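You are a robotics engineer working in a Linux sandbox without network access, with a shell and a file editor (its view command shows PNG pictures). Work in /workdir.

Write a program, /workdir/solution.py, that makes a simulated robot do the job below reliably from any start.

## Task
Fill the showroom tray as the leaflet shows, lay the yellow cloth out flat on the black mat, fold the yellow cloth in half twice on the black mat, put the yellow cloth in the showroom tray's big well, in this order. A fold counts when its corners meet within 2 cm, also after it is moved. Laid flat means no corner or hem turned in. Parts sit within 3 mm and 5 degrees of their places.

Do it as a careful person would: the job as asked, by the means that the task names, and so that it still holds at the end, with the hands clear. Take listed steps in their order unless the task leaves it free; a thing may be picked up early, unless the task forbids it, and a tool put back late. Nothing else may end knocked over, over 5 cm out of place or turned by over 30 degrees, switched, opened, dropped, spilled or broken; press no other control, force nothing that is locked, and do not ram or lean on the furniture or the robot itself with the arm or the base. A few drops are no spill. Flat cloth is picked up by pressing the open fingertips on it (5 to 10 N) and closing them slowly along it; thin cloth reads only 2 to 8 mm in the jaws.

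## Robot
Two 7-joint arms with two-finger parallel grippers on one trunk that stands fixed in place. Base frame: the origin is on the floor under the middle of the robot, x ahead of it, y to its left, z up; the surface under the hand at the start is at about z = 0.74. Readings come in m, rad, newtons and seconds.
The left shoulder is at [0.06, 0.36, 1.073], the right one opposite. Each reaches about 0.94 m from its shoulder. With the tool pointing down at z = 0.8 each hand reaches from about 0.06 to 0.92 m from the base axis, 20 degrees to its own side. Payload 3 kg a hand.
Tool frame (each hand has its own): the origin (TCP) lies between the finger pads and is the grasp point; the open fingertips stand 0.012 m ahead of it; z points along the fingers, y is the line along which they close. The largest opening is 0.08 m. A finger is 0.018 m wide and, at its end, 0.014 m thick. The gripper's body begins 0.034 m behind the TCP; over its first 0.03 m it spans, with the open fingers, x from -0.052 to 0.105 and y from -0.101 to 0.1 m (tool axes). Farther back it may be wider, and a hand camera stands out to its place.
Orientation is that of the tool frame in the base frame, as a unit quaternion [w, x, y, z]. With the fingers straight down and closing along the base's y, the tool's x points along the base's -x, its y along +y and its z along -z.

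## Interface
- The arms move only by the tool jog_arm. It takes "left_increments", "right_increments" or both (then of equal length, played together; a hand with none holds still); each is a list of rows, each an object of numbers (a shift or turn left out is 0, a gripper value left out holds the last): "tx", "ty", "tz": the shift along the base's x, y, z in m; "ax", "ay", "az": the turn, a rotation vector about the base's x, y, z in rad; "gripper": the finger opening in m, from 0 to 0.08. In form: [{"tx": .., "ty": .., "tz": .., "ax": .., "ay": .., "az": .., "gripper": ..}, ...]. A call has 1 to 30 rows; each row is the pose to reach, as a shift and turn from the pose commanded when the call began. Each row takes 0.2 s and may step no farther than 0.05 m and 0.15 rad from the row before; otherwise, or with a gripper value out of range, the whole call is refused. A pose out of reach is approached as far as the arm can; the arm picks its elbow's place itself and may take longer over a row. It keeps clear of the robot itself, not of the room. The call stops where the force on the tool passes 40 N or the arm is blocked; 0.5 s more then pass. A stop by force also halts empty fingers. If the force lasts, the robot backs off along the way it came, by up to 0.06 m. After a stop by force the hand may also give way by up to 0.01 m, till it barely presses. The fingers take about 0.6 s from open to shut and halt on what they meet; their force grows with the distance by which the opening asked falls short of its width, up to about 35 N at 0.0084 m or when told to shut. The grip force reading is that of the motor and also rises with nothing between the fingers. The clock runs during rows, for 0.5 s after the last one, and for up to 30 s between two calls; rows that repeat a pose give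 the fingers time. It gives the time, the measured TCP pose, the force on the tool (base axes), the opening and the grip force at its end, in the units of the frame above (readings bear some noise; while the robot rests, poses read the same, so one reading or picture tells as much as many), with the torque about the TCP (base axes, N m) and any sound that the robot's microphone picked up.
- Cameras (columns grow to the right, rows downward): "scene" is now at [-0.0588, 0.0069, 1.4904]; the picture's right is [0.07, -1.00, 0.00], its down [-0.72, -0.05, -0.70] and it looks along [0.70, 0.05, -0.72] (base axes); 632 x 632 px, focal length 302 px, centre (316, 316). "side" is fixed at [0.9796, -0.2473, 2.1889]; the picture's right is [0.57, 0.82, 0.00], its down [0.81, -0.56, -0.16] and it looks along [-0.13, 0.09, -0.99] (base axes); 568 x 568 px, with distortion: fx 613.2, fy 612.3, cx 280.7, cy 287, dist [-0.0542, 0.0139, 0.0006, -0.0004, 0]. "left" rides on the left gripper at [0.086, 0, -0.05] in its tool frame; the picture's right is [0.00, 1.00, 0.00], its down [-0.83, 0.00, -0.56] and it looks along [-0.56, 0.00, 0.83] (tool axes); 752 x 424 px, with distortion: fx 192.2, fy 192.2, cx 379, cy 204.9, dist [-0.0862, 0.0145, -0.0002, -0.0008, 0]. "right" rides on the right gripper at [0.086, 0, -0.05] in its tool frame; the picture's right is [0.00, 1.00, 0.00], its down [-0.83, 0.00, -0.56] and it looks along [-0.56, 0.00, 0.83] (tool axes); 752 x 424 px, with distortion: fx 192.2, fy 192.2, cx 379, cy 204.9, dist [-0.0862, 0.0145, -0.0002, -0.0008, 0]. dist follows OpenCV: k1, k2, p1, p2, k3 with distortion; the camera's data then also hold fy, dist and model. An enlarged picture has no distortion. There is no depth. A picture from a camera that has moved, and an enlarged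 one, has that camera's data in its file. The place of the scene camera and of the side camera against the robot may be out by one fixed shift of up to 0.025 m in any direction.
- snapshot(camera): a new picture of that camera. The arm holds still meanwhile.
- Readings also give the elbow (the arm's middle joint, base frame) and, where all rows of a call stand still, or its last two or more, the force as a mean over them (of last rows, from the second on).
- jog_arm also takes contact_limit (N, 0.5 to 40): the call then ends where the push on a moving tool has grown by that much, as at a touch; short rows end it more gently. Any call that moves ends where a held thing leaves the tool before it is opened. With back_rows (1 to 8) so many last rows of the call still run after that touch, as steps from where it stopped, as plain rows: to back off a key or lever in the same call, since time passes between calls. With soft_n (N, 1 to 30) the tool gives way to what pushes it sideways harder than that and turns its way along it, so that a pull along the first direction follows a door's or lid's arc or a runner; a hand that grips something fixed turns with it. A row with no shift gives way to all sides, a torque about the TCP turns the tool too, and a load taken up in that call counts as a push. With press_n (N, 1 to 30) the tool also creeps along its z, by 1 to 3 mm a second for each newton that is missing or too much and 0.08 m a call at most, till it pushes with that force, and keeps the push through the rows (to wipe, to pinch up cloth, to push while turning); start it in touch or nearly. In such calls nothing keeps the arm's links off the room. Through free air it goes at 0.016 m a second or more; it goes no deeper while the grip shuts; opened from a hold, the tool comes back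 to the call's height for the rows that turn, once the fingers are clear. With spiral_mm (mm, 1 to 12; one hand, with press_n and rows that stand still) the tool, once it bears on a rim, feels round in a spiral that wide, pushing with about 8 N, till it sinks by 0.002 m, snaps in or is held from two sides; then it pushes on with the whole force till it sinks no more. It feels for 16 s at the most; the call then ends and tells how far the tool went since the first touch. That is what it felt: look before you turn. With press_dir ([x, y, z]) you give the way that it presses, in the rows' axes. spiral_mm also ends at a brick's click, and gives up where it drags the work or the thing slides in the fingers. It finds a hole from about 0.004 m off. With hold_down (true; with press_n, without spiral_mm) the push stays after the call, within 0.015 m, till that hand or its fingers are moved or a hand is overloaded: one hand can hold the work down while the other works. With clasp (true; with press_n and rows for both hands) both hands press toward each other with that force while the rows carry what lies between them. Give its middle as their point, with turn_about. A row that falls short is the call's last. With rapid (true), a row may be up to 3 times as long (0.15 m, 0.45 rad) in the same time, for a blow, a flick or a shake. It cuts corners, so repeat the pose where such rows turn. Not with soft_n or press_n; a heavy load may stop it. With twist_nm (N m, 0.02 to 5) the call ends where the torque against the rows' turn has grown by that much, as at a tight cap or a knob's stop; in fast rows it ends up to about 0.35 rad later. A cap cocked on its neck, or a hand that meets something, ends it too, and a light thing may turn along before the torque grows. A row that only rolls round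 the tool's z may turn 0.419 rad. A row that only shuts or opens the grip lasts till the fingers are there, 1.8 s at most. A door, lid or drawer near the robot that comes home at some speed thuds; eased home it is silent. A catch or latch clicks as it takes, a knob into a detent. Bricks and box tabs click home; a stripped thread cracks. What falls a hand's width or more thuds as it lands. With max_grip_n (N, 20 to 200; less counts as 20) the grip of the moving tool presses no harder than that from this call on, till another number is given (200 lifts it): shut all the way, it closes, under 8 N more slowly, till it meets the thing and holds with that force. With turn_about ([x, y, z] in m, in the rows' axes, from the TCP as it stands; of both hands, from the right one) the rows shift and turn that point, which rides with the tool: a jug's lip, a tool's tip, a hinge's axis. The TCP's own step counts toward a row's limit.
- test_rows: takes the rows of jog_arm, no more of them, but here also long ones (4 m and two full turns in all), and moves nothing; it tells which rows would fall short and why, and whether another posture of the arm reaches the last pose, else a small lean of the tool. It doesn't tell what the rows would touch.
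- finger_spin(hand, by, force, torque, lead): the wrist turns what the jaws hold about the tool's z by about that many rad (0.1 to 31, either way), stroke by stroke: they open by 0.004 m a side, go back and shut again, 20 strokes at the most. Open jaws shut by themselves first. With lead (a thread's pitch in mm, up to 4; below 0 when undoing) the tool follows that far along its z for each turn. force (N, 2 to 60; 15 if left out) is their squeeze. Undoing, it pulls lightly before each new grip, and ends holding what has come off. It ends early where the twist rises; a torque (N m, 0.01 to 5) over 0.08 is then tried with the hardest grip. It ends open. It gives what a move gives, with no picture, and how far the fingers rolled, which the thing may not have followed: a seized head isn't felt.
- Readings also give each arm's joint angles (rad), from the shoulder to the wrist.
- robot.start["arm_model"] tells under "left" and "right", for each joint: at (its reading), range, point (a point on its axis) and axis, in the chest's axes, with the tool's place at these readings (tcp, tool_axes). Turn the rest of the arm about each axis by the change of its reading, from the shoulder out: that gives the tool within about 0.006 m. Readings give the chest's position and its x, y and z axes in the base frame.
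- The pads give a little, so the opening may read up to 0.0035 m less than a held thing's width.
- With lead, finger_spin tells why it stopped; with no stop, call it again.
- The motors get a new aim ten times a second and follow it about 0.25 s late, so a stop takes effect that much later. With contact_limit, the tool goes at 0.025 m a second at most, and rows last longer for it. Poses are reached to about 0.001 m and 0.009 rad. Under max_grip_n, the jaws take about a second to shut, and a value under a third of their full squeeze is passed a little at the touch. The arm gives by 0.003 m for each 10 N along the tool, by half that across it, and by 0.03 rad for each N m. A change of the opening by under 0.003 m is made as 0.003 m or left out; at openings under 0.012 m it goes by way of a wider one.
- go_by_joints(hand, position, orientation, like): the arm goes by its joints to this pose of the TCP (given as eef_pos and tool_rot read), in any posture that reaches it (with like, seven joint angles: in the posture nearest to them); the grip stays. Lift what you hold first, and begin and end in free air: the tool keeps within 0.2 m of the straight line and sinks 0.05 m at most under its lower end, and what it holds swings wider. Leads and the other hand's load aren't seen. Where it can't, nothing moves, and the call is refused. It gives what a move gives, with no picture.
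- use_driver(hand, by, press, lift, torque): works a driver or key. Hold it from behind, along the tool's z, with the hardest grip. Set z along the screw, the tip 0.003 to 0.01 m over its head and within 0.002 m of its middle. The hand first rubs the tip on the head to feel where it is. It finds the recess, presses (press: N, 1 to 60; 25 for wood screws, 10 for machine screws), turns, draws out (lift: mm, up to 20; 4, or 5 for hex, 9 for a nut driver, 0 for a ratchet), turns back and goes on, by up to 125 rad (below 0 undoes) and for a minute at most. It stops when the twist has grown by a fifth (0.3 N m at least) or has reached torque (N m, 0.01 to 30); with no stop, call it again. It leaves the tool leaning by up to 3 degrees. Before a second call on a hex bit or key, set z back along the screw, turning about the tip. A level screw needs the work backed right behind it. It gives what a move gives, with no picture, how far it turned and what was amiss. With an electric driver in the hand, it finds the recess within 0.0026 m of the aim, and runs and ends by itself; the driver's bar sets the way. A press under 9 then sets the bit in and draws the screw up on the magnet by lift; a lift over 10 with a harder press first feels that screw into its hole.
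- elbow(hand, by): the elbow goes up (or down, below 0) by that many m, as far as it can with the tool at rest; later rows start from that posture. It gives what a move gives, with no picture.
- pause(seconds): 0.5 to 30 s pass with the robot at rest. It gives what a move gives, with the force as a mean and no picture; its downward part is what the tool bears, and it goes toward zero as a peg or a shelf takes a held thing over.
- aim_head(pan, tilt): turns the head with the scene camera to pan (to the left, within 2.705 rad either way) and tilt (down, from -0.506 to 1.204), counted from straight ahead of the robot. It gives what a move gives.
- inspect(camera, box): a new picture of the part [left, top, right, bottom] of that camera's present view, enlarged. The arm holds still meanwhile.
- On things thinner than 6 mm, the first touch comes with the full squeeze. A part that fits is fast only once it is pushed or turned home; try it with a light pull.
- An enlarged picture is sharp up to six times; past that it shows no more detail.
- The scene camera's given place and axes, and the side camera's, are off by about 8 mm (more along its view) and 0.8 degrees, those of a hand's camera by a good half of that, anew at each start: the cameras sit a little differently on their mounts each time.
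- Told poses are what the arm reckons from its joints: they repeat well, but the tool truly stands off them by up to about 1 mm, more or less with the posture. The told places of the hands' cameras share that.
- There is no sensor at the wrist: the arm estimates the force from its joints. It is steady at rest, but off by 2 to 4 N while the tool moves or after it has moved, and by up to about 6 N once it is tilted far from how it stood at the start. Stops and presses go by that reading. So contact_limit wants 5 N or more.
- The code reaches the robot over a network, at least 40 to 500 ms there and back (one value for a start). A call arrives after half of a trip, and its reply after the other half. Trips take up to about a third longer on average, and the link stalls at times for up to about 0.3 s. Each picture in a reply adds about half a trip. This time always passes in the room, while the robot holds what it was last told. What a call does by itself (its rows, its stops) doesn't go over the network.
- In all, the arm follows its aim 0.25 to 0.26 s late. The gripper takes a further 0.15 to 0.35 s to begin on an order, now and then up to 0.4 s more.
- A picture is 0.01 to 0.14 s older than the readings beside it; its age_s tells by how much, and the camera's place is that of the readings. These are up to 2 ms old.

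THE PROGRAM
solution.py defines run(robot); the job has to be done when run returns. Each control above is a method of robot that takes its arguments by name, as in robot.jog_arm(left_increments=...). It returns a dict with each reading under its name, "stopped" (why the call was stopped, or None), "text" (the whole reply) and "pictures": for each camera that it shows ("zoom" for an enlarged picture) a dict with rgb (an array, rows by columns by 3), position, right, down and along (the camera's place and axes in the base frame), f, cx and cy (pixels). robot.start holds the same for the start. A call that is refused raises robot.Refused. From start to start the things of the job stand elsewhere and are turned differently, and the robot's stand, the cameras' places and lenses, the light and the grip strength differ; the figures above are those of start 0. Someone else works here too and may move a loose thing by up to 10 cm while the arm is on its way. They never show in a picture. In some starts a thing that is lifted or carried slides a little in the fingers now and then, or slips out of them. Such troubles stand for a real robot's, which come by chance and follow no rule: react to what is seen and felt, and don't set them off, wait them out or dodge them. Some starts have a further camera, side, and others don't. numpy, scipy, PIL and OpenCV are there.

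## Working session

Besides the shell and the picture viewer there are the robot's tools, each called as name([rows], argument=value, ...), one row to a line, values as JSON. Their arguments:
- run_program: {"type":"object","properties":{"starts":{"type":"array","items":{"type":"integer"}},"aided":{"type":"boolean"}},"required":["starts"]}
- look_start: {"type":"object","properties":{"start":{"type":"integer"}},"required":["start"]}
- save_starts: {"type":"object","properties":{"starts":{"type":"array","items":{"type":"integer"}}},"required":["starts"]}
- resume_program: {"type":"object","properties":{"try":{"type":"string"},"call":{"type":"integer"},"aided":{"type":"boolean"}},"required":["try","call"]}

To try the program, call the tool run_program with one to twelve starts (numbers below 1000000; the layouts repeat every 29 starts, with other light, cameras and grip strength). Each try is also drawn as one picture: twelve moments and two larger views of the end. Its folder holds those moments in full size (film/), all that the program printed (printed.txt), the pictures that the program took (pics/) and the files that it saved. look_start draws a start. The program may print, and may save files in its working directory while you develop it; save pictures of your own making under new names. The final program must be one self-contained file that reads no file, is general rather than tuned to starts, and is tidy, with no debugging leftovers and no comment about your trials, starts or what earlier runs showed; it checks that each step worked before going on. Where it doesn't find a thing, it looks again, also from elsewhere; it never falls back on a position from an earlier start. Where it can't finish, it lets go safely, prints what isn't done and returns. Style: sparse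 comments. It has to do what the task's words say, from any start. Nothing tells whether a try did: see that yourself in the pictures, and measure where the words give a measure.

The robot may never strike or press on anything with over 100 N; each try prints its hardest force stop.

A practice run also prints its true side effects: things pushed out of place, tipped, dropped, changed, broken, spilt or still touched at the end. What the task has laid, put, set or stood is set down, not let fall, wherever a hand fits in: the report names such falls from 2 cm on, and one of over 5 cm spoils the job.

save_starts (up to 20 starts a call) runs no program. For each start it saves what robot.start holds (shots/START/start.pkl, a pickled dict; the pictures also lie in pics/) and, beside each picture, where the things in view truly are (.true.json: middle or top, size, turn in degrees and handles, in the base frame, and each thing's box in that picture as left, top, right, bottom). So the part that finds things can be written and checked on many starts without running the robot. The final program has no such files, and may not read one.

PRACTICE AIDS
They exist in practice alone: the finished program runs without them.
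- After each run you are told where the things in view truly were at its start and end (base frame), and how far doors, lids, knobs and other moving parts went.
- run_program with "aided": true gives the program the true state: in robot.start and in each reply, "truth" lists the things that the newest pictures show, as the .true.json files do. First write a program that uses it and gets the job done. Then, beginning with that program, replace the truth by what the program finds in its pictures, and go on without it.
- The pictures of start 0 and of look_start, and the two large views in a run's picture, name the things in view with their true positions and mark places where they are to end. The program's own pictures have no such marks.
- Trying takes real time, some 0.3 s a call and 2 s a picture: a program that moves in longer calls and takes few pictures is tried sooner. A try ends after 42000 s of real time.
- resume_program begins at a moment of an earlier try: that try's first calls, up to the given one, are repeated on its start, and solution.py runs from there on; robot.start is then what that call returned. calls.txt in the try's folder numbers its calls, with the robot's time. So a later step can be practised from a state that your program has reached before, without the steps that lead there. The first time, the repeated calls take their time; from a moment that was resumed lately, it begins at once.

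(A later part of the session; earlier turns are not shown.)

```bash
cd /workdir && ls && ls dev && wc -l src/*.py && cat dev/z.py && cat dev/mk.sh && cat dev/r.sh
```

```text
__pycache__
dev
pics
runs
shots
solution.py
src
start0
tmp
addbase.py
b.sh
base.py
bases.py
bases_data.py
c1.py
c10.py
c11.py
c12.py
c13.py
c14.py
c15.py
c16.py
c17.py
c18.py
c19.py
c2.py
c20.py
c3.py
c4.py
c5.py
c6.py
c7.py
c8.py
c9.py
callat.py
cl.py
crop.py
dbg.py
e1.py
e10.py
e2.py
e3.py
e4.py
e5.py
e6.py
e7.py
e8.py
e9.py
e_cloth_045.txt
e_cloth_048.txt
e_cloth_old.txt
ed.py
exp.py
heaps.py
hooks.py
k1.py
k2.py
k3.py
last.sh
m_cloth.py
m_fall.py
m_tray.py
mk.sh
mont.py
off.py
own.py
pairs.py
r.sh
reach.py
res.py
src_048
summ.py
t1.py
t10.py
t11.py
t12.py
t13.py
t14.py
t15.py
t16.py
t17.py
t18.py
t19.py
t2.py
t20.py
t21.py
t22.py
t3.py
t4.py
t5.py
t6.py
t7.py
t8.py
t9.py
truth.py
v1.py
vw.py
x.py
y.py
z.py
   323 src/a_core.py
   464 src/b_see.py
   308 src/c_room.py
   504 src/d_tray.py
   549 src/e_cloth.py
    41 src/f_main.py
  2189 total

def peek(tag, F, arm, spot, yaw, half=0.04):
    room = F.room; t = at(spot, F.surface); F.withdraw(); room.park(F.rig.other(arm))
    room.aim(arm, t, [t + at(0.1 * along(yaw), 0.15), t + [0, 0, 0.17]], 0.08)
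    v = arm.camera.zoom(cube(t, [half, half, 0.005])); im = v.rgb[..., ::-1].copy(); h, w = im.shape[:2]; im = im[:, (w - h) // 2:(w + h) // 2].copy()
    cv2.putText(im, '%s %.0f' % (tag, SPY[0].t), (5, 30), 0, 1.0, (0, 0, 255), 2); SHOTS.append(im); sheet(375, 4)
    print('%.0f' % SPY[0].t, tag, np.round(SPY[0].own() * 1000).astype(int).tolist(), gaps4(), SPY[0].cloth['top_z'])
def iron(F, arm, start, way, force=7, sweep=0.066):
    pose = min((F.toe(arm, start, heading(way) + s * QUARTER, (0,)) for s in (1, -1)), key=lambda p: 9 if p is None else abs(p[3] - arm.angles[0]))
    assert F.approach({arm: pose}, 0.012) and F.land({arm: pose}, force)
    F.press([arm], np.r_[np.linspace(0.012, 0.012 + sweep, 12)[1:], 0.012 + sweep, 0.012 + sweep], way / 2); F.rise([arm])
def job(robot):
    room = resumed(robot, 141); F = Folder(room); F.where = F.home; F.fronts = [room.mat.pos[0] - 0.22]
    cloth = F.look(); R = room.rig.right
    c = cloth.corners; tip = c[1] + c[3] - c[2]; way = unit(tip - c[2])
    for yaw in (heading(way), heading(way) + 1.5, heading(way) + 3): peek('before', F, R, tip - 0.03 * way, yaw)
    for force in (6, 10):
        iron(F, R, tip - 0.075 * way, way, force); peek('ironed', F, R, tip - 0.03 * way, heading(way) + 3)
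    F.look(); sheet(375, 4)
def run(robot): guarded(robot, job)
#!/bin/bash
cd /workdir; cat src/*.py dev/dbg.py dev/hooks.py dev/bases_data.py dev/res.py $(for j in $@; do echo dev/$j.py; done) > solution.py; python3 -m py_compile solution.py; date
#!/bin/bash
cd /workdir; date; r=$(ls -d runs/* | tail -1); echo $r; grep -v 'as much as was asked' $r/log.txt | cut -c1-200; tail -n 1 $r/calls.txt; cp $r/sheet.png tmp/m1.png
```

```bash
cd /workdir && cat src/a_core.py
```

```text
"""Fill the showroom tray, lay the cloth flat, fold it twice and put it in the big well."""
import collections
import copy
import itertools
import math

import cv2
import numpy as np
from scipy import ndimage, optimize
from scipy.spatial.transform import Rotation

UP = np.array([0.0, 0.0, 1.0])
TIP = 0.012


class Trouble(Exception):
    """A step failed and could not be made good."""


def norm(v):
    return float(np.linalg.norm(v))


def unit(v):
    return np.asarray(v, float) / max(norm(v), 1e-12)


def wrap(a, period=2 * math.pi):
    return (a + period / 2) % period - period / 2


def heading(v):
    return math.atan2(v[1], v[0])


def along(a):
    return np.array([math.cos(a), math.sin(a)])


def perp(v):
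    return np.array([-v[1], v[0]])


def at(xy, z):
    return np.array([xy[0], xy[1], z], float)


def lattice(*axes):
    return np.array(list(itertools.product(*axes)), float)


def rot_z(a):
    c, s = math.cos(a), math.sin(a)
    return np.array([[c, -s, 0], [s, c, 0], [0, 0, 1.0]])


def rot_vec(v):
    return cv2.Rodrigues(np.asarray(v, float))[0]


def tool_rot(angles):
    """Yaw of the camera side, pitch of the fingers toward that side, roll along the jaws."""
    euler = np.reshape(angles, (-1, 3)) * [1, -1, 1] + [0, 0, math.pi]
    return Rotation.from_euler('ZYX', euler).as_matrix().reshape(*np.shape(angles), 3)


def row_count(change, speed):
    return max(1, math.ceil(max(norm(change[:3]) / (0.2 * speed), np.abs(change[3:]).sum() / 0.135)))


def raised(pose, by):
    return pose + np.array([0, 0, by, 0, 0, 0])


def level(pose, z):
    return raised(pose, z - pose[2])


def tool_angles(rot, near_yaw):
    yaw = math.atan2(rot[1, 0], rot[0, 0])
    return np.array([near_yaw + wrap(yaw - near_yaw), math.asin(np.clip(rot[2, 0], -1, 1)),
                     math.atan2(-rot[2, 1], -rot[2, 2])])


# ---------------------------------------------------------------- arms

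class Arm:
    def __init__(self, rig, name):
        self.rig, self.name = rig, name
        self.side = 1 if name == 'left' else -1
        model = rig.robot.start['arm_model'][name]
        points = np.array(model['point'])
        self.shoulder = points[0] + rig.robot.start['chest position']
        self.stretch = norm(points[3] - points[0]) + norm(points[4] - points[3])
        tool_z = np.array(model['tool_axes'])[:, 2]
        hand = np.array(model['tcp']) - points[5]
        self.hand_length = abs(float(hand @ tool_z))
        self.hand_offset = math.sqrt(hand @ hand - self.hand_length ** 2)
        self.angles = np.array([self.side * math.pi, 0, 0])
        self.opening = 0.08

    def read(self, key):
        return self.rig.last[f'{self.name}_{key}']

    @property
    def pos(self):
        return np.array(self.read('eef_pos'))

    @property
    def rot(self):
        w, x, y, z = self.read('tool_rot')
        return Rotation.from_quat([x, y, z, w]).as_matrix()

    @property
    def width(self):
        return self.read('grip_width')

    @property
    def pose(self):
        return np.r_[self.pos, self.angles]

    @property
    def lost(self):
        """Whether the last move ended because the held thing left this hand."""
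        reason = self.rig.last['stopped'] or ''
        return 'left the tool' in reason and f'{self.name} hand' in reason

    def azimuth(self, p):
        out = np.asarray(p)[..., :2] - self.shoulder[:2]
        return np.arctan2(out[..., 1], out[..., 0])

    def wrist(self, poses):
        axis = tool_rot(poses[..., 3:])[..., 2]
        back = poses[..., :3] - self.hand_length * axis
        out = back - self.shoulder
        out = out - (out * axis).sum(-1, keepdims=True) * axis
        return back - self.hand_offset * out / np.linalg.norm(out, axis=-1, keepdims=True)

    def slack(self, poses):
        """Reach to spare at these poses (position and angles), in m; below 0 also past the wrist's range."""
        poses = np.asarray(poses, float)
        turn = self.side * (poses[..., 3] - self.azimuth(poses))
        spare = self.stretch - np.linalg.norm(self.wrist(poses) - self.shoulder, axis=-1)
        return np.where((turn < -0.35) | (turn > 5.0), -1.0, spare)

    def unwrap(self, poses):
        """The same poses, their yaws turned into the wrist's range."""
        poses = np.array(poses, float)
        azimuth = self.azimuth(poses)
        poses[..., 3] = azimuth + self.side * ((self.side * (poses[..., 3] - azimuth) + 0.8) % (2 * math.pi) - 0.8)
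        return poses

    def settle(self, pose):
        """Go to a pose in free air by the joints, into the plain elbow-up posture."""
        p, angles, azimuth = pose[:3], pose[3:], self.azimuth(pose)
        x, y, z, w = Rotation.from_matrix(tool_rot(angles)).as_quat()
        like = [-self.side * azimuth, 0.6, 0, 1.6, 0, 1.0, self.side * (angles[0] - azimuth) - math.pi]
        reply = self.rig.robot.go_by_joints(hand=self.name, position=[float(v) for v in p],
                                            orientation=[w, x, y, z], like=[float(v) for v in like])
        self.angles = np.array(angles, float)
        self.rig.note(reply)

    def go(self, *stops, **options):
        return self.rig.go({self: stops}, **options)

    def grip(self, opening, rows=3, **options):
        self.opening = opening
        return self.rig.jog({self: [{'gripper': opening}] * rows}, **options)


class Rig:
    def __init__(self, robot):
        self.robot = robot
        self.last = robot.start
        self.left, self.right = Arm(self, 'left'), Arm(self, 'right')
        self.arms = (self.left, self.right)
        self.note(robot.start)
        self.head = Camera(self, 'scene')
        for arm in self.arms:
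            arm.camera = Camera(self, arm.name, arm)

    def note(self, reply):
        self.last = reply
        for arm in self.arms:
            arm.angles = tool_angles(arm.rot, arm.angles[0])
        return reply

    def other(self, arm):
        return self.left if arm is self.right else self.right

    def jog(self, rows, **options):
        return self.note(self.robot.jog_arm(**{f'{a.name}_increments': r for a, r in rows.items()}, **options))

    def pause(self, seconds):
        self.note(self.robot.pause(seconds=seconds))

    def go(self, stops, speed=0.22, opening=None, **options):
        """Move each arm through its poses, in step with the other; tell whether they got there."""
        path = {arm: [arm.pose] for arm in stops}
        for ends in zip(*stops.values()):
            count = max(row_count(end - path[arm][-1], speed) for arm, end in zip(stops, ends))
            for arm, end in zip(stops, ends):
                path[arm] += list(np.linspace(path[arm][-1], end, count + 1)[1:])
        total = len(next(iter(path.values()))) - 1
        done = 0
        while done < total:
            count = min(30, total - done)
            while any(abs(path[a][done + k][3] - path[a][done][3]) > 2.6 for a in path for k in range(count + 1)):
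                count -= 1
            rows = {arm: self.rows(arm, path[arm][done:done + count + 1], opening) for arm in path}
            reply = self.jog(rows, **options)
            if reply['stopped'] or 'out of reach' in reply['text']:
                return False
            done += count
        return True

    @staticmethod
    def rows(arm, poses, opening):
        p0, r0 = arm.pos, arm.rot
        shift_lag = poses[0][:3] - p0
        turn_lag = Rotation.from_matrix(tool_rot(poses[0][3:]) @ r0.T).as_rotvec()
        if opening is not None:
            arm.opening = opening
        rows = []
        for k, pose in enumerate(poses[1:], 1):
            caught = min(1.0, k * 0.004 / max(norm(shift_lag), 1e-9), k * 0.01 / max(norm(turn_lag), 1e-9))
            shift = pose[:3] - p0 - (1 - caught) * shift_lag
            turn = Rotation.from_matrix(tool_rot(pose[3:]) @ r0.T @ rot_vec((caught - 1) * turn_lag)).as_rotvec()
            row = dict(zip(('tx', 'ty', 'tz', 'ax', 'ay', 'az'), map(float, np.r_[shift, turn])))
            if opening is not None:
                row['gripper'] = float(opening)
            rows.append(row)
        return rows


# ---------------------------------------------------------------- cameras

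class View:
    """One picture; its camera's told place is corrected by that camera's mount error."""

    def __init__(self, data, camera):
        self.rgb, self.camera = data['rgb'], camera
        self.told_pos = np.array(data['position'], float)
        u, _, vt = np.linalg.svd(np.array([data['right'], data['down'], data['along']], float).T)
        self.told_rot = u @ vt
        self.focal = np.array([data['f'], data.get('fy', data['f'])])
        self.centre = np.array([data['cx'], data['cy']]) - 0.5
        self.dist = np.array(data['dist'], float) if 'dist' in data else None
        self.size = np.array(self.rgb.shape[1::-1])
        self.hands = {arm.name: (arm.pos, arm.rot, arm.width) for arm in camera.rig.arms}
        self.tints = {}

    def pose(self):
        mount = self.camera.mount
        return self.told_pos + self.told_rot @ mount[:3], self.told_rot @ rot_vec(mount[3:])

    @property
    def eye(self):
        return self.pose()[0]

    def project(self, points):
        pos, rot = self.pose()
        q = (np.asarray(points, float) - pos) @ rot
        xy = q[..., :2] / np.maximum(q[..., 2:], 1e-3)
        if self.dist is not None:
            k1, k2, p1, p2, k3 = self.dist
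            x, y = xy[..., 0], xy[..., 1]
            r2 = x * x + y * y
            k = 1 + r2 * (k1 + r2 * (k2 + r2 * k3))
            xy = np.stack([x * k + 2 * p1 * x * y + p2 * (r2 + 2 * x * x),
                           y * k + p1 * (r2 + 2 * y * y) + 2 * p2 * x * y], -1)
        return xy * self.focal + self.centre

    def rays(self, pixels):
        pixels = np.asarray(pixels, float)
        xy = ((pixels - self.centre) / self.focal).reshape(-1, 1, 2)
        if self.dist is not None:
            xy = cv2.undistortPointsIter(xy, np.eye(3), self.dist, None, None,
                                         (cv2.TERM_CRITERIA_COUNT, 30, 0))
        return (np.c_[xy.reshape(-1, 2), np.ones(len(xy))] @ self.pose()[1].T).reshape(*pixels.shape[:-1], 3)

    def on_plane(self, pixels, z):
        pos, rays = self.eye, self.rays(pixels)
        return pos + rays * (z - pos[2]) / rays[..., 2:]

    def sees(self, pixels, margin=0):
        return np.all((pixels >= margin) & (pixels <= self.size - 1 - margin), -1)


class Camera:
    def __init__(self, rig, name, arm=None):
        self.rig, self.name, self.arm = rig, name, arm
        self.mount = np.zeros(6)
        self.gain = np.ones(3)
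        pictures = rig.robot.start['pictures']
        self.whole = View(pictures[name], self) if name in pictures else None

    def snap(self):
        self.whole = View(self.rig.robot.snapshot(camera=self.name)['pictures'][self.name], self)
        return self.whole

    def expected(self):
        """The last whole view, moved to where the camera is now."""
        view = copy.copy(self.whole or self.snap())
        if self.arm:
            pos, rot, _ = view.hands[self.name]
            turn = self.arm.rot @ rot.T
            view.told_pos, view.told_rot = self.arm.pos + turn @ (view.told_pos - pos), turn @ view.told_rot
        return view

    def zoom(self, points):
        """An enlarged picture that holds these points."""
        view = self.expected()
        pixels = np.clip(view.project(np.reshape(points, (-1, 3))), 0, view.size)
        half = np.maximum(np.ptp(pixels, axis=0) / 2, view.size / 14)
        middle = np.clip((pixels.max(0) + pixels.min(0)) / 2, view.size / 14, view.size * 13 / 14)
        box = np.r_[np.maximum(middle - half, 0), np.minimum(middle + half, view.size)]
        reply = self.rig.robot.inspect(camera=self.name, box=[int(v) for v in box])
        return View(reply['pictures']['zoom'], self)


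def cube(centre, half):
    return np.asarray(centre) + np.array(list(itertools.product((-1, 1), repeat=3))) * half
```

```bash
cd /workdir && sed -n 1,420p src/e_cloth.py
```

```text
# ---------------------------------------------------------------- seeing the cloth

SIDE, CELL, FRINGE = 0.27, 0.001, 0.002
AHEAD, LEFT = np.eye(2)
Tip = collections.namedtuple('Tip', 'pos inward merit index')


class Outline:
    """The rim of the yellow area that a view shows at this height, anticlockwise in steps of a millimetre.

    Its corners are the outermost points near right, far right, far left and near left.
    """

    def __init__(self, view, z, middle):
        grid = mesh(middle - 0.33, middle + 0.33, CELL)
        pixels = view.project(np.dstack([grid, np.full(grid.shape[:2], z)]))
        shown = view.sees(pixels, 1) & (sample(hand_mask(view), pixels) == 0)
        mask = ((sample(tint(view, 'yellow'), pixels) > 0.5) & shown).astype(np.uint8)
        mask = cv2.morphologyEx(mask, cv2.MORPH_CLOSE, np.ones((3, 3), np.uint8))
        rims = cv2.findContours(mask, cv2.RETR_EXTERNAL, cv2.CHAIN_APPROX_NONE)[0]
        rim = max(rims, key=cv2.contourArea, default=np.zeros((1, 1, 2), np.int32))
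        self.z, self.area = z, cv2.contourArea(rim) * CELL ** 2
        self.found = self.area > 0.004
        if not self.found:
            return
        self.middle = grid[cv2.drawContours(0 * mask, [rim], 0, 1, cv2.FILLED) > 0].mean(0)
        self.whole = ndimage.binary_erosion(shown, iterations=3)[rim[:, 0, 1], rim[:, 0, 0]].mean() > 0.98
        loop = grid[rim[:, 0, 1], rim[:, 0, 0]][np.arange(-1, len(rim))]
        run = np.r_[0, np.cumsum(np.linalg.norm(np.diff(ndimage.gaussian_filter1d(loop, 1, axis=0), axis=0), axis=1))]
        self.points = np.stack([np.interp(np.arange(0, run[-1], CELL), run, loop[:, k]) for k in range(2)], -1)
        self.tips = [self.tip(view, k) for k in self.bends()]
        axis = along(wrap(math.radians(cv2.minAreaRect((self.points / CELL).astype(np.float32))[2]), QUARTER))
        self.corners = np.array([self.points[np.argmax(self.points @ (ahead * axis + left * perp(axis)))]
                                 for ahead, left in ((-1, -1), (1, -1), (1, 1), (-1, 1))])
        hems = np.roll(self.corners, -1, axis=0) - self.corners
        depth = np.min([(self.points - a) @ perp(unit(hem)) for a, hem in zip(self.corners, hems)], axis=0)
        self.sides, self.dent, self.bulge = np.linalg.norm(hems, axis=1), depth.max(), -depth.min()

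    def stretch(self, first, last):
        return self.points[np.arange(first, last + 1) % len(self.points)]

    def bends(self):
        back, ahead = (np.roll(self.points, n, axis=0) - self.points for n in (14, -14))
        turn = np.arctan2(ahead[:, 0] * back[:, 1] - ahead[:, 1] * back[:, 0], -(ahead * back).sum(1))
        return np.flatnonzero((turn > 0.5) & (turn == ndimage.maximum_filter1d(turn, 25, mode='wrap')))

    def tip(self, view, k):
        """A bend of the rim, with a merit that tells how much it looks like one of the cloth's own corners."""
        sides, rough = [], 0.0
        for points in (self.stretch(k + 3, k + 28), self.stretch(k - 28, k - 3)):
            _, spread, axes = np.linalg.svd(points - points.mean(0))
            sides.append(axes[0] * np.sign(axes[0] @ (points.mean(0) - self.points[k])))
            rough += spread[1] / 5
        blunt = math.acos(np.clip(sides[0] @ sides[1], -1, 1)) - QUARTER
        patch = self.points[k] + lattice(*[np.linspace(0.006, 0.036, 11)] * 2) @ np.array(sides)
        light = sample(cv2.blur(view.rgb[..., 0], (3, 3)), view.project(np.c_[patch, np.full(len(patch), self.z)]))
        shade = light.std() / max(light.mean(), 1)
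        merit = math.exp(-(blunt / (0.5 if blunt > 0 else 1.0)) ** 2 - (rough / 0.004) ** 2 - (shade / 0.12) ** 2)
        return Tip(self.points[k], unit(sides[0] + sides[1]), merit, k)

    def edge_point(self, direction, start=None):
        """Where a line from the middle leaves the cloth in this direction."""
        offsets = self.points - (self.middle if start is None else start)
        return self.points[np.argmax(offsets @ direction - 30 * np.abs(offsets @ perp(direction)))] - FRINGE * direction


def front_edge(view, mat, table):
    """How far ahead the table begins: at the first big change of colour on this side of the mat."""
    grid = mesh(mat.pos[:2] - [MAT.half[0] + 0.15, 0.15], mat.pos[:2] + [-MAT.half[0] - 0.012, 0.15], 0.002)[::-1]
    pixels = view.project(np.dstack([grid, np.full(grid.shape[:2], table)]))
    colours = sample(view.rgb, pixels).astype(float)
    clear = view.sees(pixels, 1) & (sample(hand_mask(view), pixels) == 0) & (sample(tint(view, 'yellow'), pixels) < 0.1)
    clear &= clear[:5].all(0)
    change = np.linalg.norm(colours - np.median(colours[:5], axis=0), axis=-1)
    steps = np.flatnonzero((((change > 35) & clear).sum(1) > 0.6 * clear.sum(1)) & (clear.sum(1) > 15))
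    return [grid[step, 0, 0] for step in steps[:1]]


# ---------------------------------------------------------------- handling the cloth

class Hands:
    """Moves with cloth in the fingers. A grip is the fingertips' offset from the held middle, and the hand's angles."""

    def __init__(self, room):
        self.room, self.rig = room, room.rig
        self.surface, self.push = room.mat.pos[2], 0
        self.bench = np.array([room.mat.pos[0] - 0.05, max(0.03, room.tray.pos[1] + 0.27)])

    def toe(self, arm, spot, yaw, pitches):
        """The pose with the fingertips' lowest edge on this spot, at the first of these pitches in reach."""
        for pitch in pitches:
            toe = tool_rot([yaw, pitch, 0]) @ [-0.009 * np.sign(pitch), 0, TIP]
            pose = arm.unwrap(np.r_[at(spot, self.surface + 0.001) - toe, yaw, pitch, 0])
            if min(arm.slack([pose, raised(pose, 0.05)])) > 0.008:
                return pose
        return None

    def held(self, grips, middle, rise, tilt=0 * UP):
        """Poses for these grips; a hand leans toward its shoulder as far as it must to get there."""
        poses = {}
        for arm, (offset, angles) in grips.items():
            point, axis = at(middle + offset, self.surface + rise), at(perp(along(arm.azimuth(middle + offset))), 0)
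            for lean in np.arange(0, 0.31 + min(3 * rise, 0.4), 0.05):
                rot = rot_vec(-lean * axis) @ rot_vec(tilt) @ tool_rot(angles)
                poses[arm] = np.r_[point - TIP * rot[:, 2], tool_angles(rot, angles[0])]
                if arm.slack(poses[arm]) > 0.015:
                    break
        return poses

    def fits(self, poses):
        return all(pose is not None and arm.slack(pose) > 0.005 and
                   min(self.room.gaps(arm, raised(pose, 0.004), 0.04, self.room.parts).values()) > 0
                   for arm, pose in poses.items())

    def grips(self, arms):
        """The held middle and the grips, as the hands stand."""
        tips = {arm: (arm.pos + TIP * arm.rot[:, 2])[:2] for arm in arms}
        middle = np.mean(list(tips.values()), axis=0)
        return middle, {arm: (tips[arm] - middle, arm.angles.copy()) for arm in arms}

    def rise(self, arms, by=0.1):
        return self.rig.go({arm: [raised(arm.pose, min(by, 0.02)), raised(arm.pose, by)] for arm in arms}, speed=0.1)

    def withdraw(self):
        """Bring both hands up and well apart."""
        rig = self.rig
        low = [arm for arm in rig.arms if arm.pos[2] < self.surface + 0.1]
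        if low:
            self.rise(low)
        if rig.left.pos[1] - rig.right.pos[1] < 0.3:
            rig.go({arm: [arm.pose + [0, arm.side * 0.14, 0.03, 0, 0, 0]] for arm in rig.arms})

    def approach(self, poses, opening):
        """Bring the open hands over these poses; tell whether they got there."""
        room, rig = self.room, self.rig
        self.withdraw()
        for arm in rig.arms:
            if arm not in poses:
                room.park(arm)
        for arm, pose in poses.items():
            apart = at(arm.side * 0.12 * LEFT * (len(poses) - 1), 0.13)
            if not room.travel(arm, pose + np.r_[apart, 0, 0, 0], opening):
                return False
        return rig.go({arm: [raised(pose, 0.06)] for arm, pose in poses.items()}, opening=opening)

    def land(self, poses, force):
        """Press the fingertips down with this force, over and above what the arms read in free air."""
        if not self.rig.go({arm: [raised(pose, 0.006)] for arm, pose in poses.items()}, speed=0.07):
            return False
        self.push = force + float(np.clip(max(arm.read('ft_force')[2] for arm in poses), 0, 5))
        for _ in range(3):
            self.press(poses, [next(iter(poses)).opening] * 5)
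            note('landed', self.push, poses)
            if min(arm.read('ft_force')[2] for arm in poses) > self.push - 2.5:
                break
        return not self.rig.last['stopped']

    def press(self, arms, openings, drift=0 * AHEAD):
        """Take the pressing fingers through these openings; the hand drifts in step with them."""
        rows = {}
        for arm in arms:
            rows[arm] = [dict(zip(('gripper', 'tx', 'ty'), map(float, np.r_[w, drift * (w - arm.opening)])))
                         for w in openings]
            arm.opening = float(openings[-1])
        return self.rig.jog(rows, press_n=self.push, press_dir=[0, 0, -1], max_grip_n=200)

    def pinch(self, poses, toward=None, drift=0 * AHEAD):
        """Gather the top layer between the fingertips; a hand that misses tries again, a little toward that point."""
        empty, opening = poses, 0.04
        if not self.approach(poses, opening):
            return False
        for force in (5.5, 7.5, 9):
            if not self.land(empty, force):
                break
            if self.press(empty, np.r_[np.arange(opening, 0, -0.005)[1:], 0, 0, 0], drift)['stopped']:
                self.press(empty, [0] * 4)
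            self.rise(empty, 0.012)
            note('pinched', *[arm.width for arm in poses])
            empty = {arm: pose if toward is None else pose + np.r_[0.012 * unit(toward - pose[:2]), 0, 0, 0, 0]
                     for arm, pose in empty.items() if not self.holds(arm)}
            if not empty:
                return True
            for arm in empty:
                arm.grip(opening)
        self.let_go(poses)
        return False

    @staticmethod
    def holds(arm):
        return 0.0008 < arm.width < 0.02

    def let_go(self, arms):
        openings = {arm: np.maximum((0.012, 0.02, 0.025, 0.025, 0.025), arm.opening) for arm in arms}
        self.rig.jog({arm: [{'gripper': float(w)} for w in openings[arm]] for arm in arms})
        for arm in arms:
            arm.opening = float(openings[arm][-1])
        self.rise(arms, 0.05)
        self.rig.go({arm: [raised(arm.pose, 0.05)] for arm in arms}, speed=0.05, opening=0.08)

    def carry(self, grips, *place, **options):
        """Take the held cloth to this middle, rise and tilt; if that fails, put it down."""
        poses = self.held(grips, *place)
        for _ in range(3):
            self.rig.go({arm: [pose] for arm, pose in poses.items()}, **options)
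            if not all(map(self.holds, grips)):
                break
            if 'contact_limit' in options or all(norm(arm.pos - pose[:3]) < 0.015 for arm, pose in poses.items()):
                return True
            if not any(arm.lost for arm in grips):
                break
        note('carry failed', self.rig.last['stopped'], *[arm.width for arm in grips])
        self.put_down(list(grips))
        return False

    def put_down(self, arms):
        """Feel the way down to the free part of the table with whatever is still held, and let go."""
        if any(map(self.holds, arms)):
            middle = self.grips(arms)[0]
            shift, drop = self.bench - middle, self.surface + 0.05 - min(arm.pos[2] for arm in arms)
            lift = (0.25 + drop) * (self.room.off_tray(middle) < 0.05)
            for step in (at(0 * shift, lift), at(shift + 0.04 * AHEAD, 0), at(-0.12 * AHEAD, drop - lift)):
                self.rig.go({arm: [arm.pose + np.r_[step, 0, 0, 0]] for arm in arms}, speed=0.05, contact_limit=12)
        self.let_go(arms)

    def lay(self, grips, end, way, length, tilt, drag=0.04):
        """Lay the hanging cloth out behind the hands, which go that way to the end."""
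        tilt = tilt * at(perp(way), 0)
        return self.carry(grips, end - (length + drag) * way, length + 0.01, tilt, speed=0.15) and \
            self.carry(grips, end - drag * way, 0.022, tilt / (1 + (length > 0.2)), speed=0.11) and \
            self.carry(grips, end, 0.009, tilt * (length < 0.2), speed=0.06)

    def slide(self, spot, shift):
        """Draw the cloth along under the open fingertips."""
        for pitch, arm, turn in itertools.product((0, 0.15, 0.3, 0.45, 0.6), self.rig.arms, (0, math.pi)):
            start, end = (self.toe(arm, p, heading(shift) + turn, [pitch]) for p in (spot, spot + shift + 0.008 * unit(shift)))
            if self.fits({arm: start}) and self.fits({arm: end}) and abs(start[3] - end[3]) < 1:
                if not (self.approach({arm: start}, 0.07) and self.land({arm: start}, 4.5)):
                    return False
                ends = [arm.pose + np.r_[shift + extra * unit(shift), 0, 0, 0, 0] for extra in (0.008, 0)]
                arm.go(*ends, speed=0.05, press_n=self.push, press_dir=[0, 0, -1])
                return self.rise([arm], 0.06)
        return False


class Folder(Hands):
    def __init__(self, room):
        super().__init__(room)
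        self.where, self.home = room.mat.pos[:2], room.mat.pos[:2] - [0.03, 0.033]
        self.fronts, self.rucks, self.missed, self.areas = [], [], [], []
        self.folds = self.moves = 0
        self.over_edge = self.laid = self.peeled = False
        self.chance = np.random.default_rng(0)

    @property
    def front(self):
        return float(np.median(self.fronts or [self.room.mat.pos[0] - MAT.half[0] - 0.03]))

    # -- looking

    def view_of(self, spot):
        """A picture from straight above, clear of the fingers."""
        room, rig = self.room, self.rig
        arm = rig.left if spot[1] > room.tray.pos[1] + 0.2 else rig.right
        self.withdraw()
        room.park(rig.other(arm))
        yaw = arm.azimuth(spot)
        eye = at(spot - 0.1 * along(yaw), self.surface + 0.35)
        room.travel(arm, np.r_[eye - tool_rot([yaw, 0.6, 0]) @ LENS_PLACE, yaw, 0.6, 0], 0.08)
        return arm.camera.zoom(cube(at(spot, self.surface), [0.24, 0.24, 0]))

    def look(self):
        room = self.room
        for self.where in (self.where, room.mat.pos[:2], self.bench, room.tray.pos[:2]):
            for _ in range(3):
                view = self.view_of(self.where)
                cloth = Outline(view, room.floor(self.where) + 0.004, self.where)
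                self.fronts += front_edge(view, room.mat, room.table)
                if not cloth.found:
                    break
                off, self.where = norm(cloth.middle - self.where), cloth.middle
                if cloth.whole and off < 0.1:
                    break
            if cloth.found:
                note('look', cloth, self)
                return cloth
        raise Trouble('the cloth was not found')

    def hanging(self, middle, rise):
        """The length and the area of the cloth as it hangs from the hands, seen from the head."""
        points = lattice([middle[0]], middle[1] + np.arange(-0.2, 0.2, 0.004), self.surface + np.arange(rise, 0, -0.004))
        view = self.rig.head.zoom(points)
        mask = sample(tint(view, 'yellow'), view.project(points)).reshape(100, -1) > 0.5
        note('hanging', view)
        return 0.004 * np.sum(mask.sum(0) > 10), 0.004 ** 2 * mask.sum()

    # -- laying it flat

    def pairs(self, cloth):
        """Ways to take two tips of the cloth: (merit, spots for the left and the right hand, side that they lie on)."""
        for a, b in itertools.permutations(cloth.tips, 2):
            line, span = unit(a.pos - b.pos), norm(a.pos - b.pos)
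            way = np.sign((cloth.middle - a.pos) @ perp(line))
            spots = np.array([tip.pos + 0.024 * tip.inward + 0.008 * way * perp(line) for tip in (a, b)])
            if norm(spots[0] - spots[1]) < 0.095 or abs(wrap(heading(spots[0] - spots[1]) - 1.75)) > 1.15:
                continue
            first, last = (a.index, b.index)[::-int(way)]
            between = cloth.stretch(first, last + len(cloth.points) * (last < first))
            notch = np.max((between - a.pos) @ perp(line) * way)
            spoilt = sum(norm(spot - other) < 0.035 for spot in spots for other in self.rucks + self.missed)
            hem = math.exp(-((len(between) * CELL - SIDE) / 0.035) ** 2) * (cloth.area > 0.4 * SIDE ** 2)
            merit = a.merit + b.merit + (1 + hem) * math.sqrt(a.merit * b.merit) + min(span, SIDE) + 0.5 * hem - \
                25 * notch - 0.5 * (way > 0) - 0.4 * spoilt - 3 * (span > 0.3 and cloth.area > 0.7 * SIDE ** 2)
            yield merit + self.chance.normal(0, 0.2 * (len(self.areas) > 4)), spots, way

    def stance(self, spots):
        """Poses of both hands on these spots, back to back, if there are any."""
        line = spots[0] - spots[1]
        for skew in (0, -0.25, 0.25, -0.5, 0.5, -0.7):
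            yaw, room = heading(line) + skew, norm(line) * math.cos(skew)
            poses = {arm: self.toe(arm, spot, yaw + math.pi * (arm.side < 0), (0, -0.15, -0.3)[2 * (room < 0.19):])
                     for arm, spot in zip(self.rig.arms, spots)}
            if room > 0.094 and abs(wrap(yaw - 1.75)) < 1 and self.fits(poses):
                return poses
        return None

    def choose(self, cloth):
        """The best pair of tips, with the shift that first brings it within reach."""
        options = []
        for merit, spots, way in sorted(self.pairs(cloth), key=lambda pair: -pair[0])[:8]:
            toward = self.bench - spots.mean(0)
            shifts = [size * unit(toward) for size in np.r_[0, np.arange(0.04, norm(toward) + 0.04, 0.03)]]
            shift = next((shift for shift in shifts if self.stance(spots + 0.7 * shift)), None)
            if shift is not None:
                options.append((merit - 0.5 * (1 + self.moves) ** 2 * shift.any(), spots, way, shift))
        return max(options, key=lambda option: option[0], default=None)

    def spread(self, cloth):
        """Take two tips, pull the cloth taut between them and lay it out."""
        rig, arms, choice = self.rig, self.rig.arms, self.choose(cloth)
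        if choice is None or len(self.areas) > 1 and max(self.areas[-2:] + [cloth.area]) < 0.5 * SIDE ** 2:
            return self.fetch(cloth)
        merit, spots, way, shift = choice
        note('pair', round(merit, 2), *spots, way, shift)
        if shift.any():
            return self.move(cloth, shift)
        if not self.pinch(self.stance(spots), toward=cloth.middle):
            return self.missed.extend(spots)
        middle, grips = self.grips(arms)

        def apart(width, spacing):
            return {arm: (arm.side * spacing / 2 * LEFT, np.array([arm.side * QUARTER, -0.3 * (width < 0.19), 0]))
                    for arm in arms}

        width = 2 * norm(grips[rig.left][0]) - 0.003
        self.areas.append(cloth.area)
        self.where, self.rucks, self.missed, self.moves = self.bench, [], [], 0
        if not (self.carry(grips, middle, 0.12, speed=0.15) and self.carry(apart(width, width), self.bench, 0.3) and
                self.carry(apart(width, 0.36), self.bench, 0.3, speed=0.025, contact_limit=5)):
            return None
        width = 2 * norm(self.grips(arms)[1][rig.left][0]) - 0.008
        length, area = self.hanging(self.bench, 0.3)
        note('taut', round(width, 3), round(length, 3), round(area / SIDE ** 2, 2))
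        grips = apart(width, width)
        # Held by a whole hem, it is let go over the table's edge, where the pinched rucks fall open.
        self.over_edge = not self.over_edge and way < 0 and 0.2 < width < SIDE and area > 0.68 * SIDE ** 2 and length > 0.19
        if self.over_edge:
            end, way, tilt = np.array([self.front - 0.03, self.home[1]]), -AHEAD, 0.6
        else:
            ends = [np.array([self.front + ahead, self.bench[1] + max(0, width / 2 - 0.13)]) for ahead in np.arange(0.3, 0.23, -0.01)]
            end, way, tilt = next((end for end in ends if self.fits(self.held(grips, end, 0.009))), ends[-1]), AHEAD, 0
            self.rucks = [end + offset for offset, _ in grips.values()]
        self.where = end - 0.11 * way
        if self.lay(grips, end, way, np.clip(length, 0.21, 0.25), tilt):
            self.let_go(arms)
        return None

    def move(self, cloth, shift):
        """Draw the whole cloth along by its leading side."""
        self.moves += 1
        if self.moves < 6 and self.slide(cloth.edge_point(unit(shift)) - 0.025 * unit(shift), shift):
            self.where, self.rucks = cloth.middle + shift, [ruck + shift for ruck in self.rucks]
        else:
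            self.fetch(cloth)

    def fetch(self, cloth):
        """Lift the cloth by one tip, so that its folds fall open, and lay it out where both hands get at it."""
        tips = [(tip.merit, tip.pos + 0.026 * tip.inward) for tip in cloth.tips] + [(0, cloth.middle)]
        tips.sort(key=lambda tip: sum(norm(tip[1] - other) < 0.03 for other in self.missed) - tip[0])
        arms = self.rig.arms[::1 if cloth.middle[1] > self.bench[1] - 0.08 else -1]
        for (_, spot), arm, turn in itertools.product(tips, arms, (0, 0.8, 1.6, 2.4)):
            square = heading(spot - cloth.middle) + turn
            pose = self.toe(arm, spot, square, (0, 0.3, 0.6))
            if pose is not None:
                pose[2] += self.room.floor(spot) - self.room.table
            if self.fits({arm: pose}):
                break
        else:
            raise Trouble('the cloth is out of reach')
        note('fetch', arm.name, spot)
        if not self.pinch({arm: pose}, toward=cloth.middle):
            return self.missed.append(spot)
        middle, grips = self.grips([arm])
        end = np.array([self.front + 0.13, self.bench[1] + 0.185 + 0.035 * arm.side])
        upright = {arm: (0 * end, arm.angles * [1, 0, 0])}
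        upright[arm][1][0] = arm.azimuth(end) + arm.side * np.clip(arm.side * (arm.angles[0] - arm.azimuth(middle)), 1, 4)
        self.where, self.rucks, self.missed, self.areas, self.moves = end - 0.18 * LEFT, [end], [], [], 0
        if self.carry(grips, middle, 0.2, speed=0.12) and self.carry(grips, end - 0.37 * LEFT, 0.38, speed=0.15) and \
                self.lay(upright, end, LEFT, 0.33, 0):
            self.let_go([arm])
        return None

    # -- folding

    def fold_once(self, cloth):
        """Lift the flat cloth by the middles of its side hems, and lay it down doubled."""
        near_right, far_right, far_left, near_left = cloth.corners
        across = unit(far_left + near_left - far_right - near_right)
        middles = (far_left + near_left) / 2, (far_right + near_right) / 2
```

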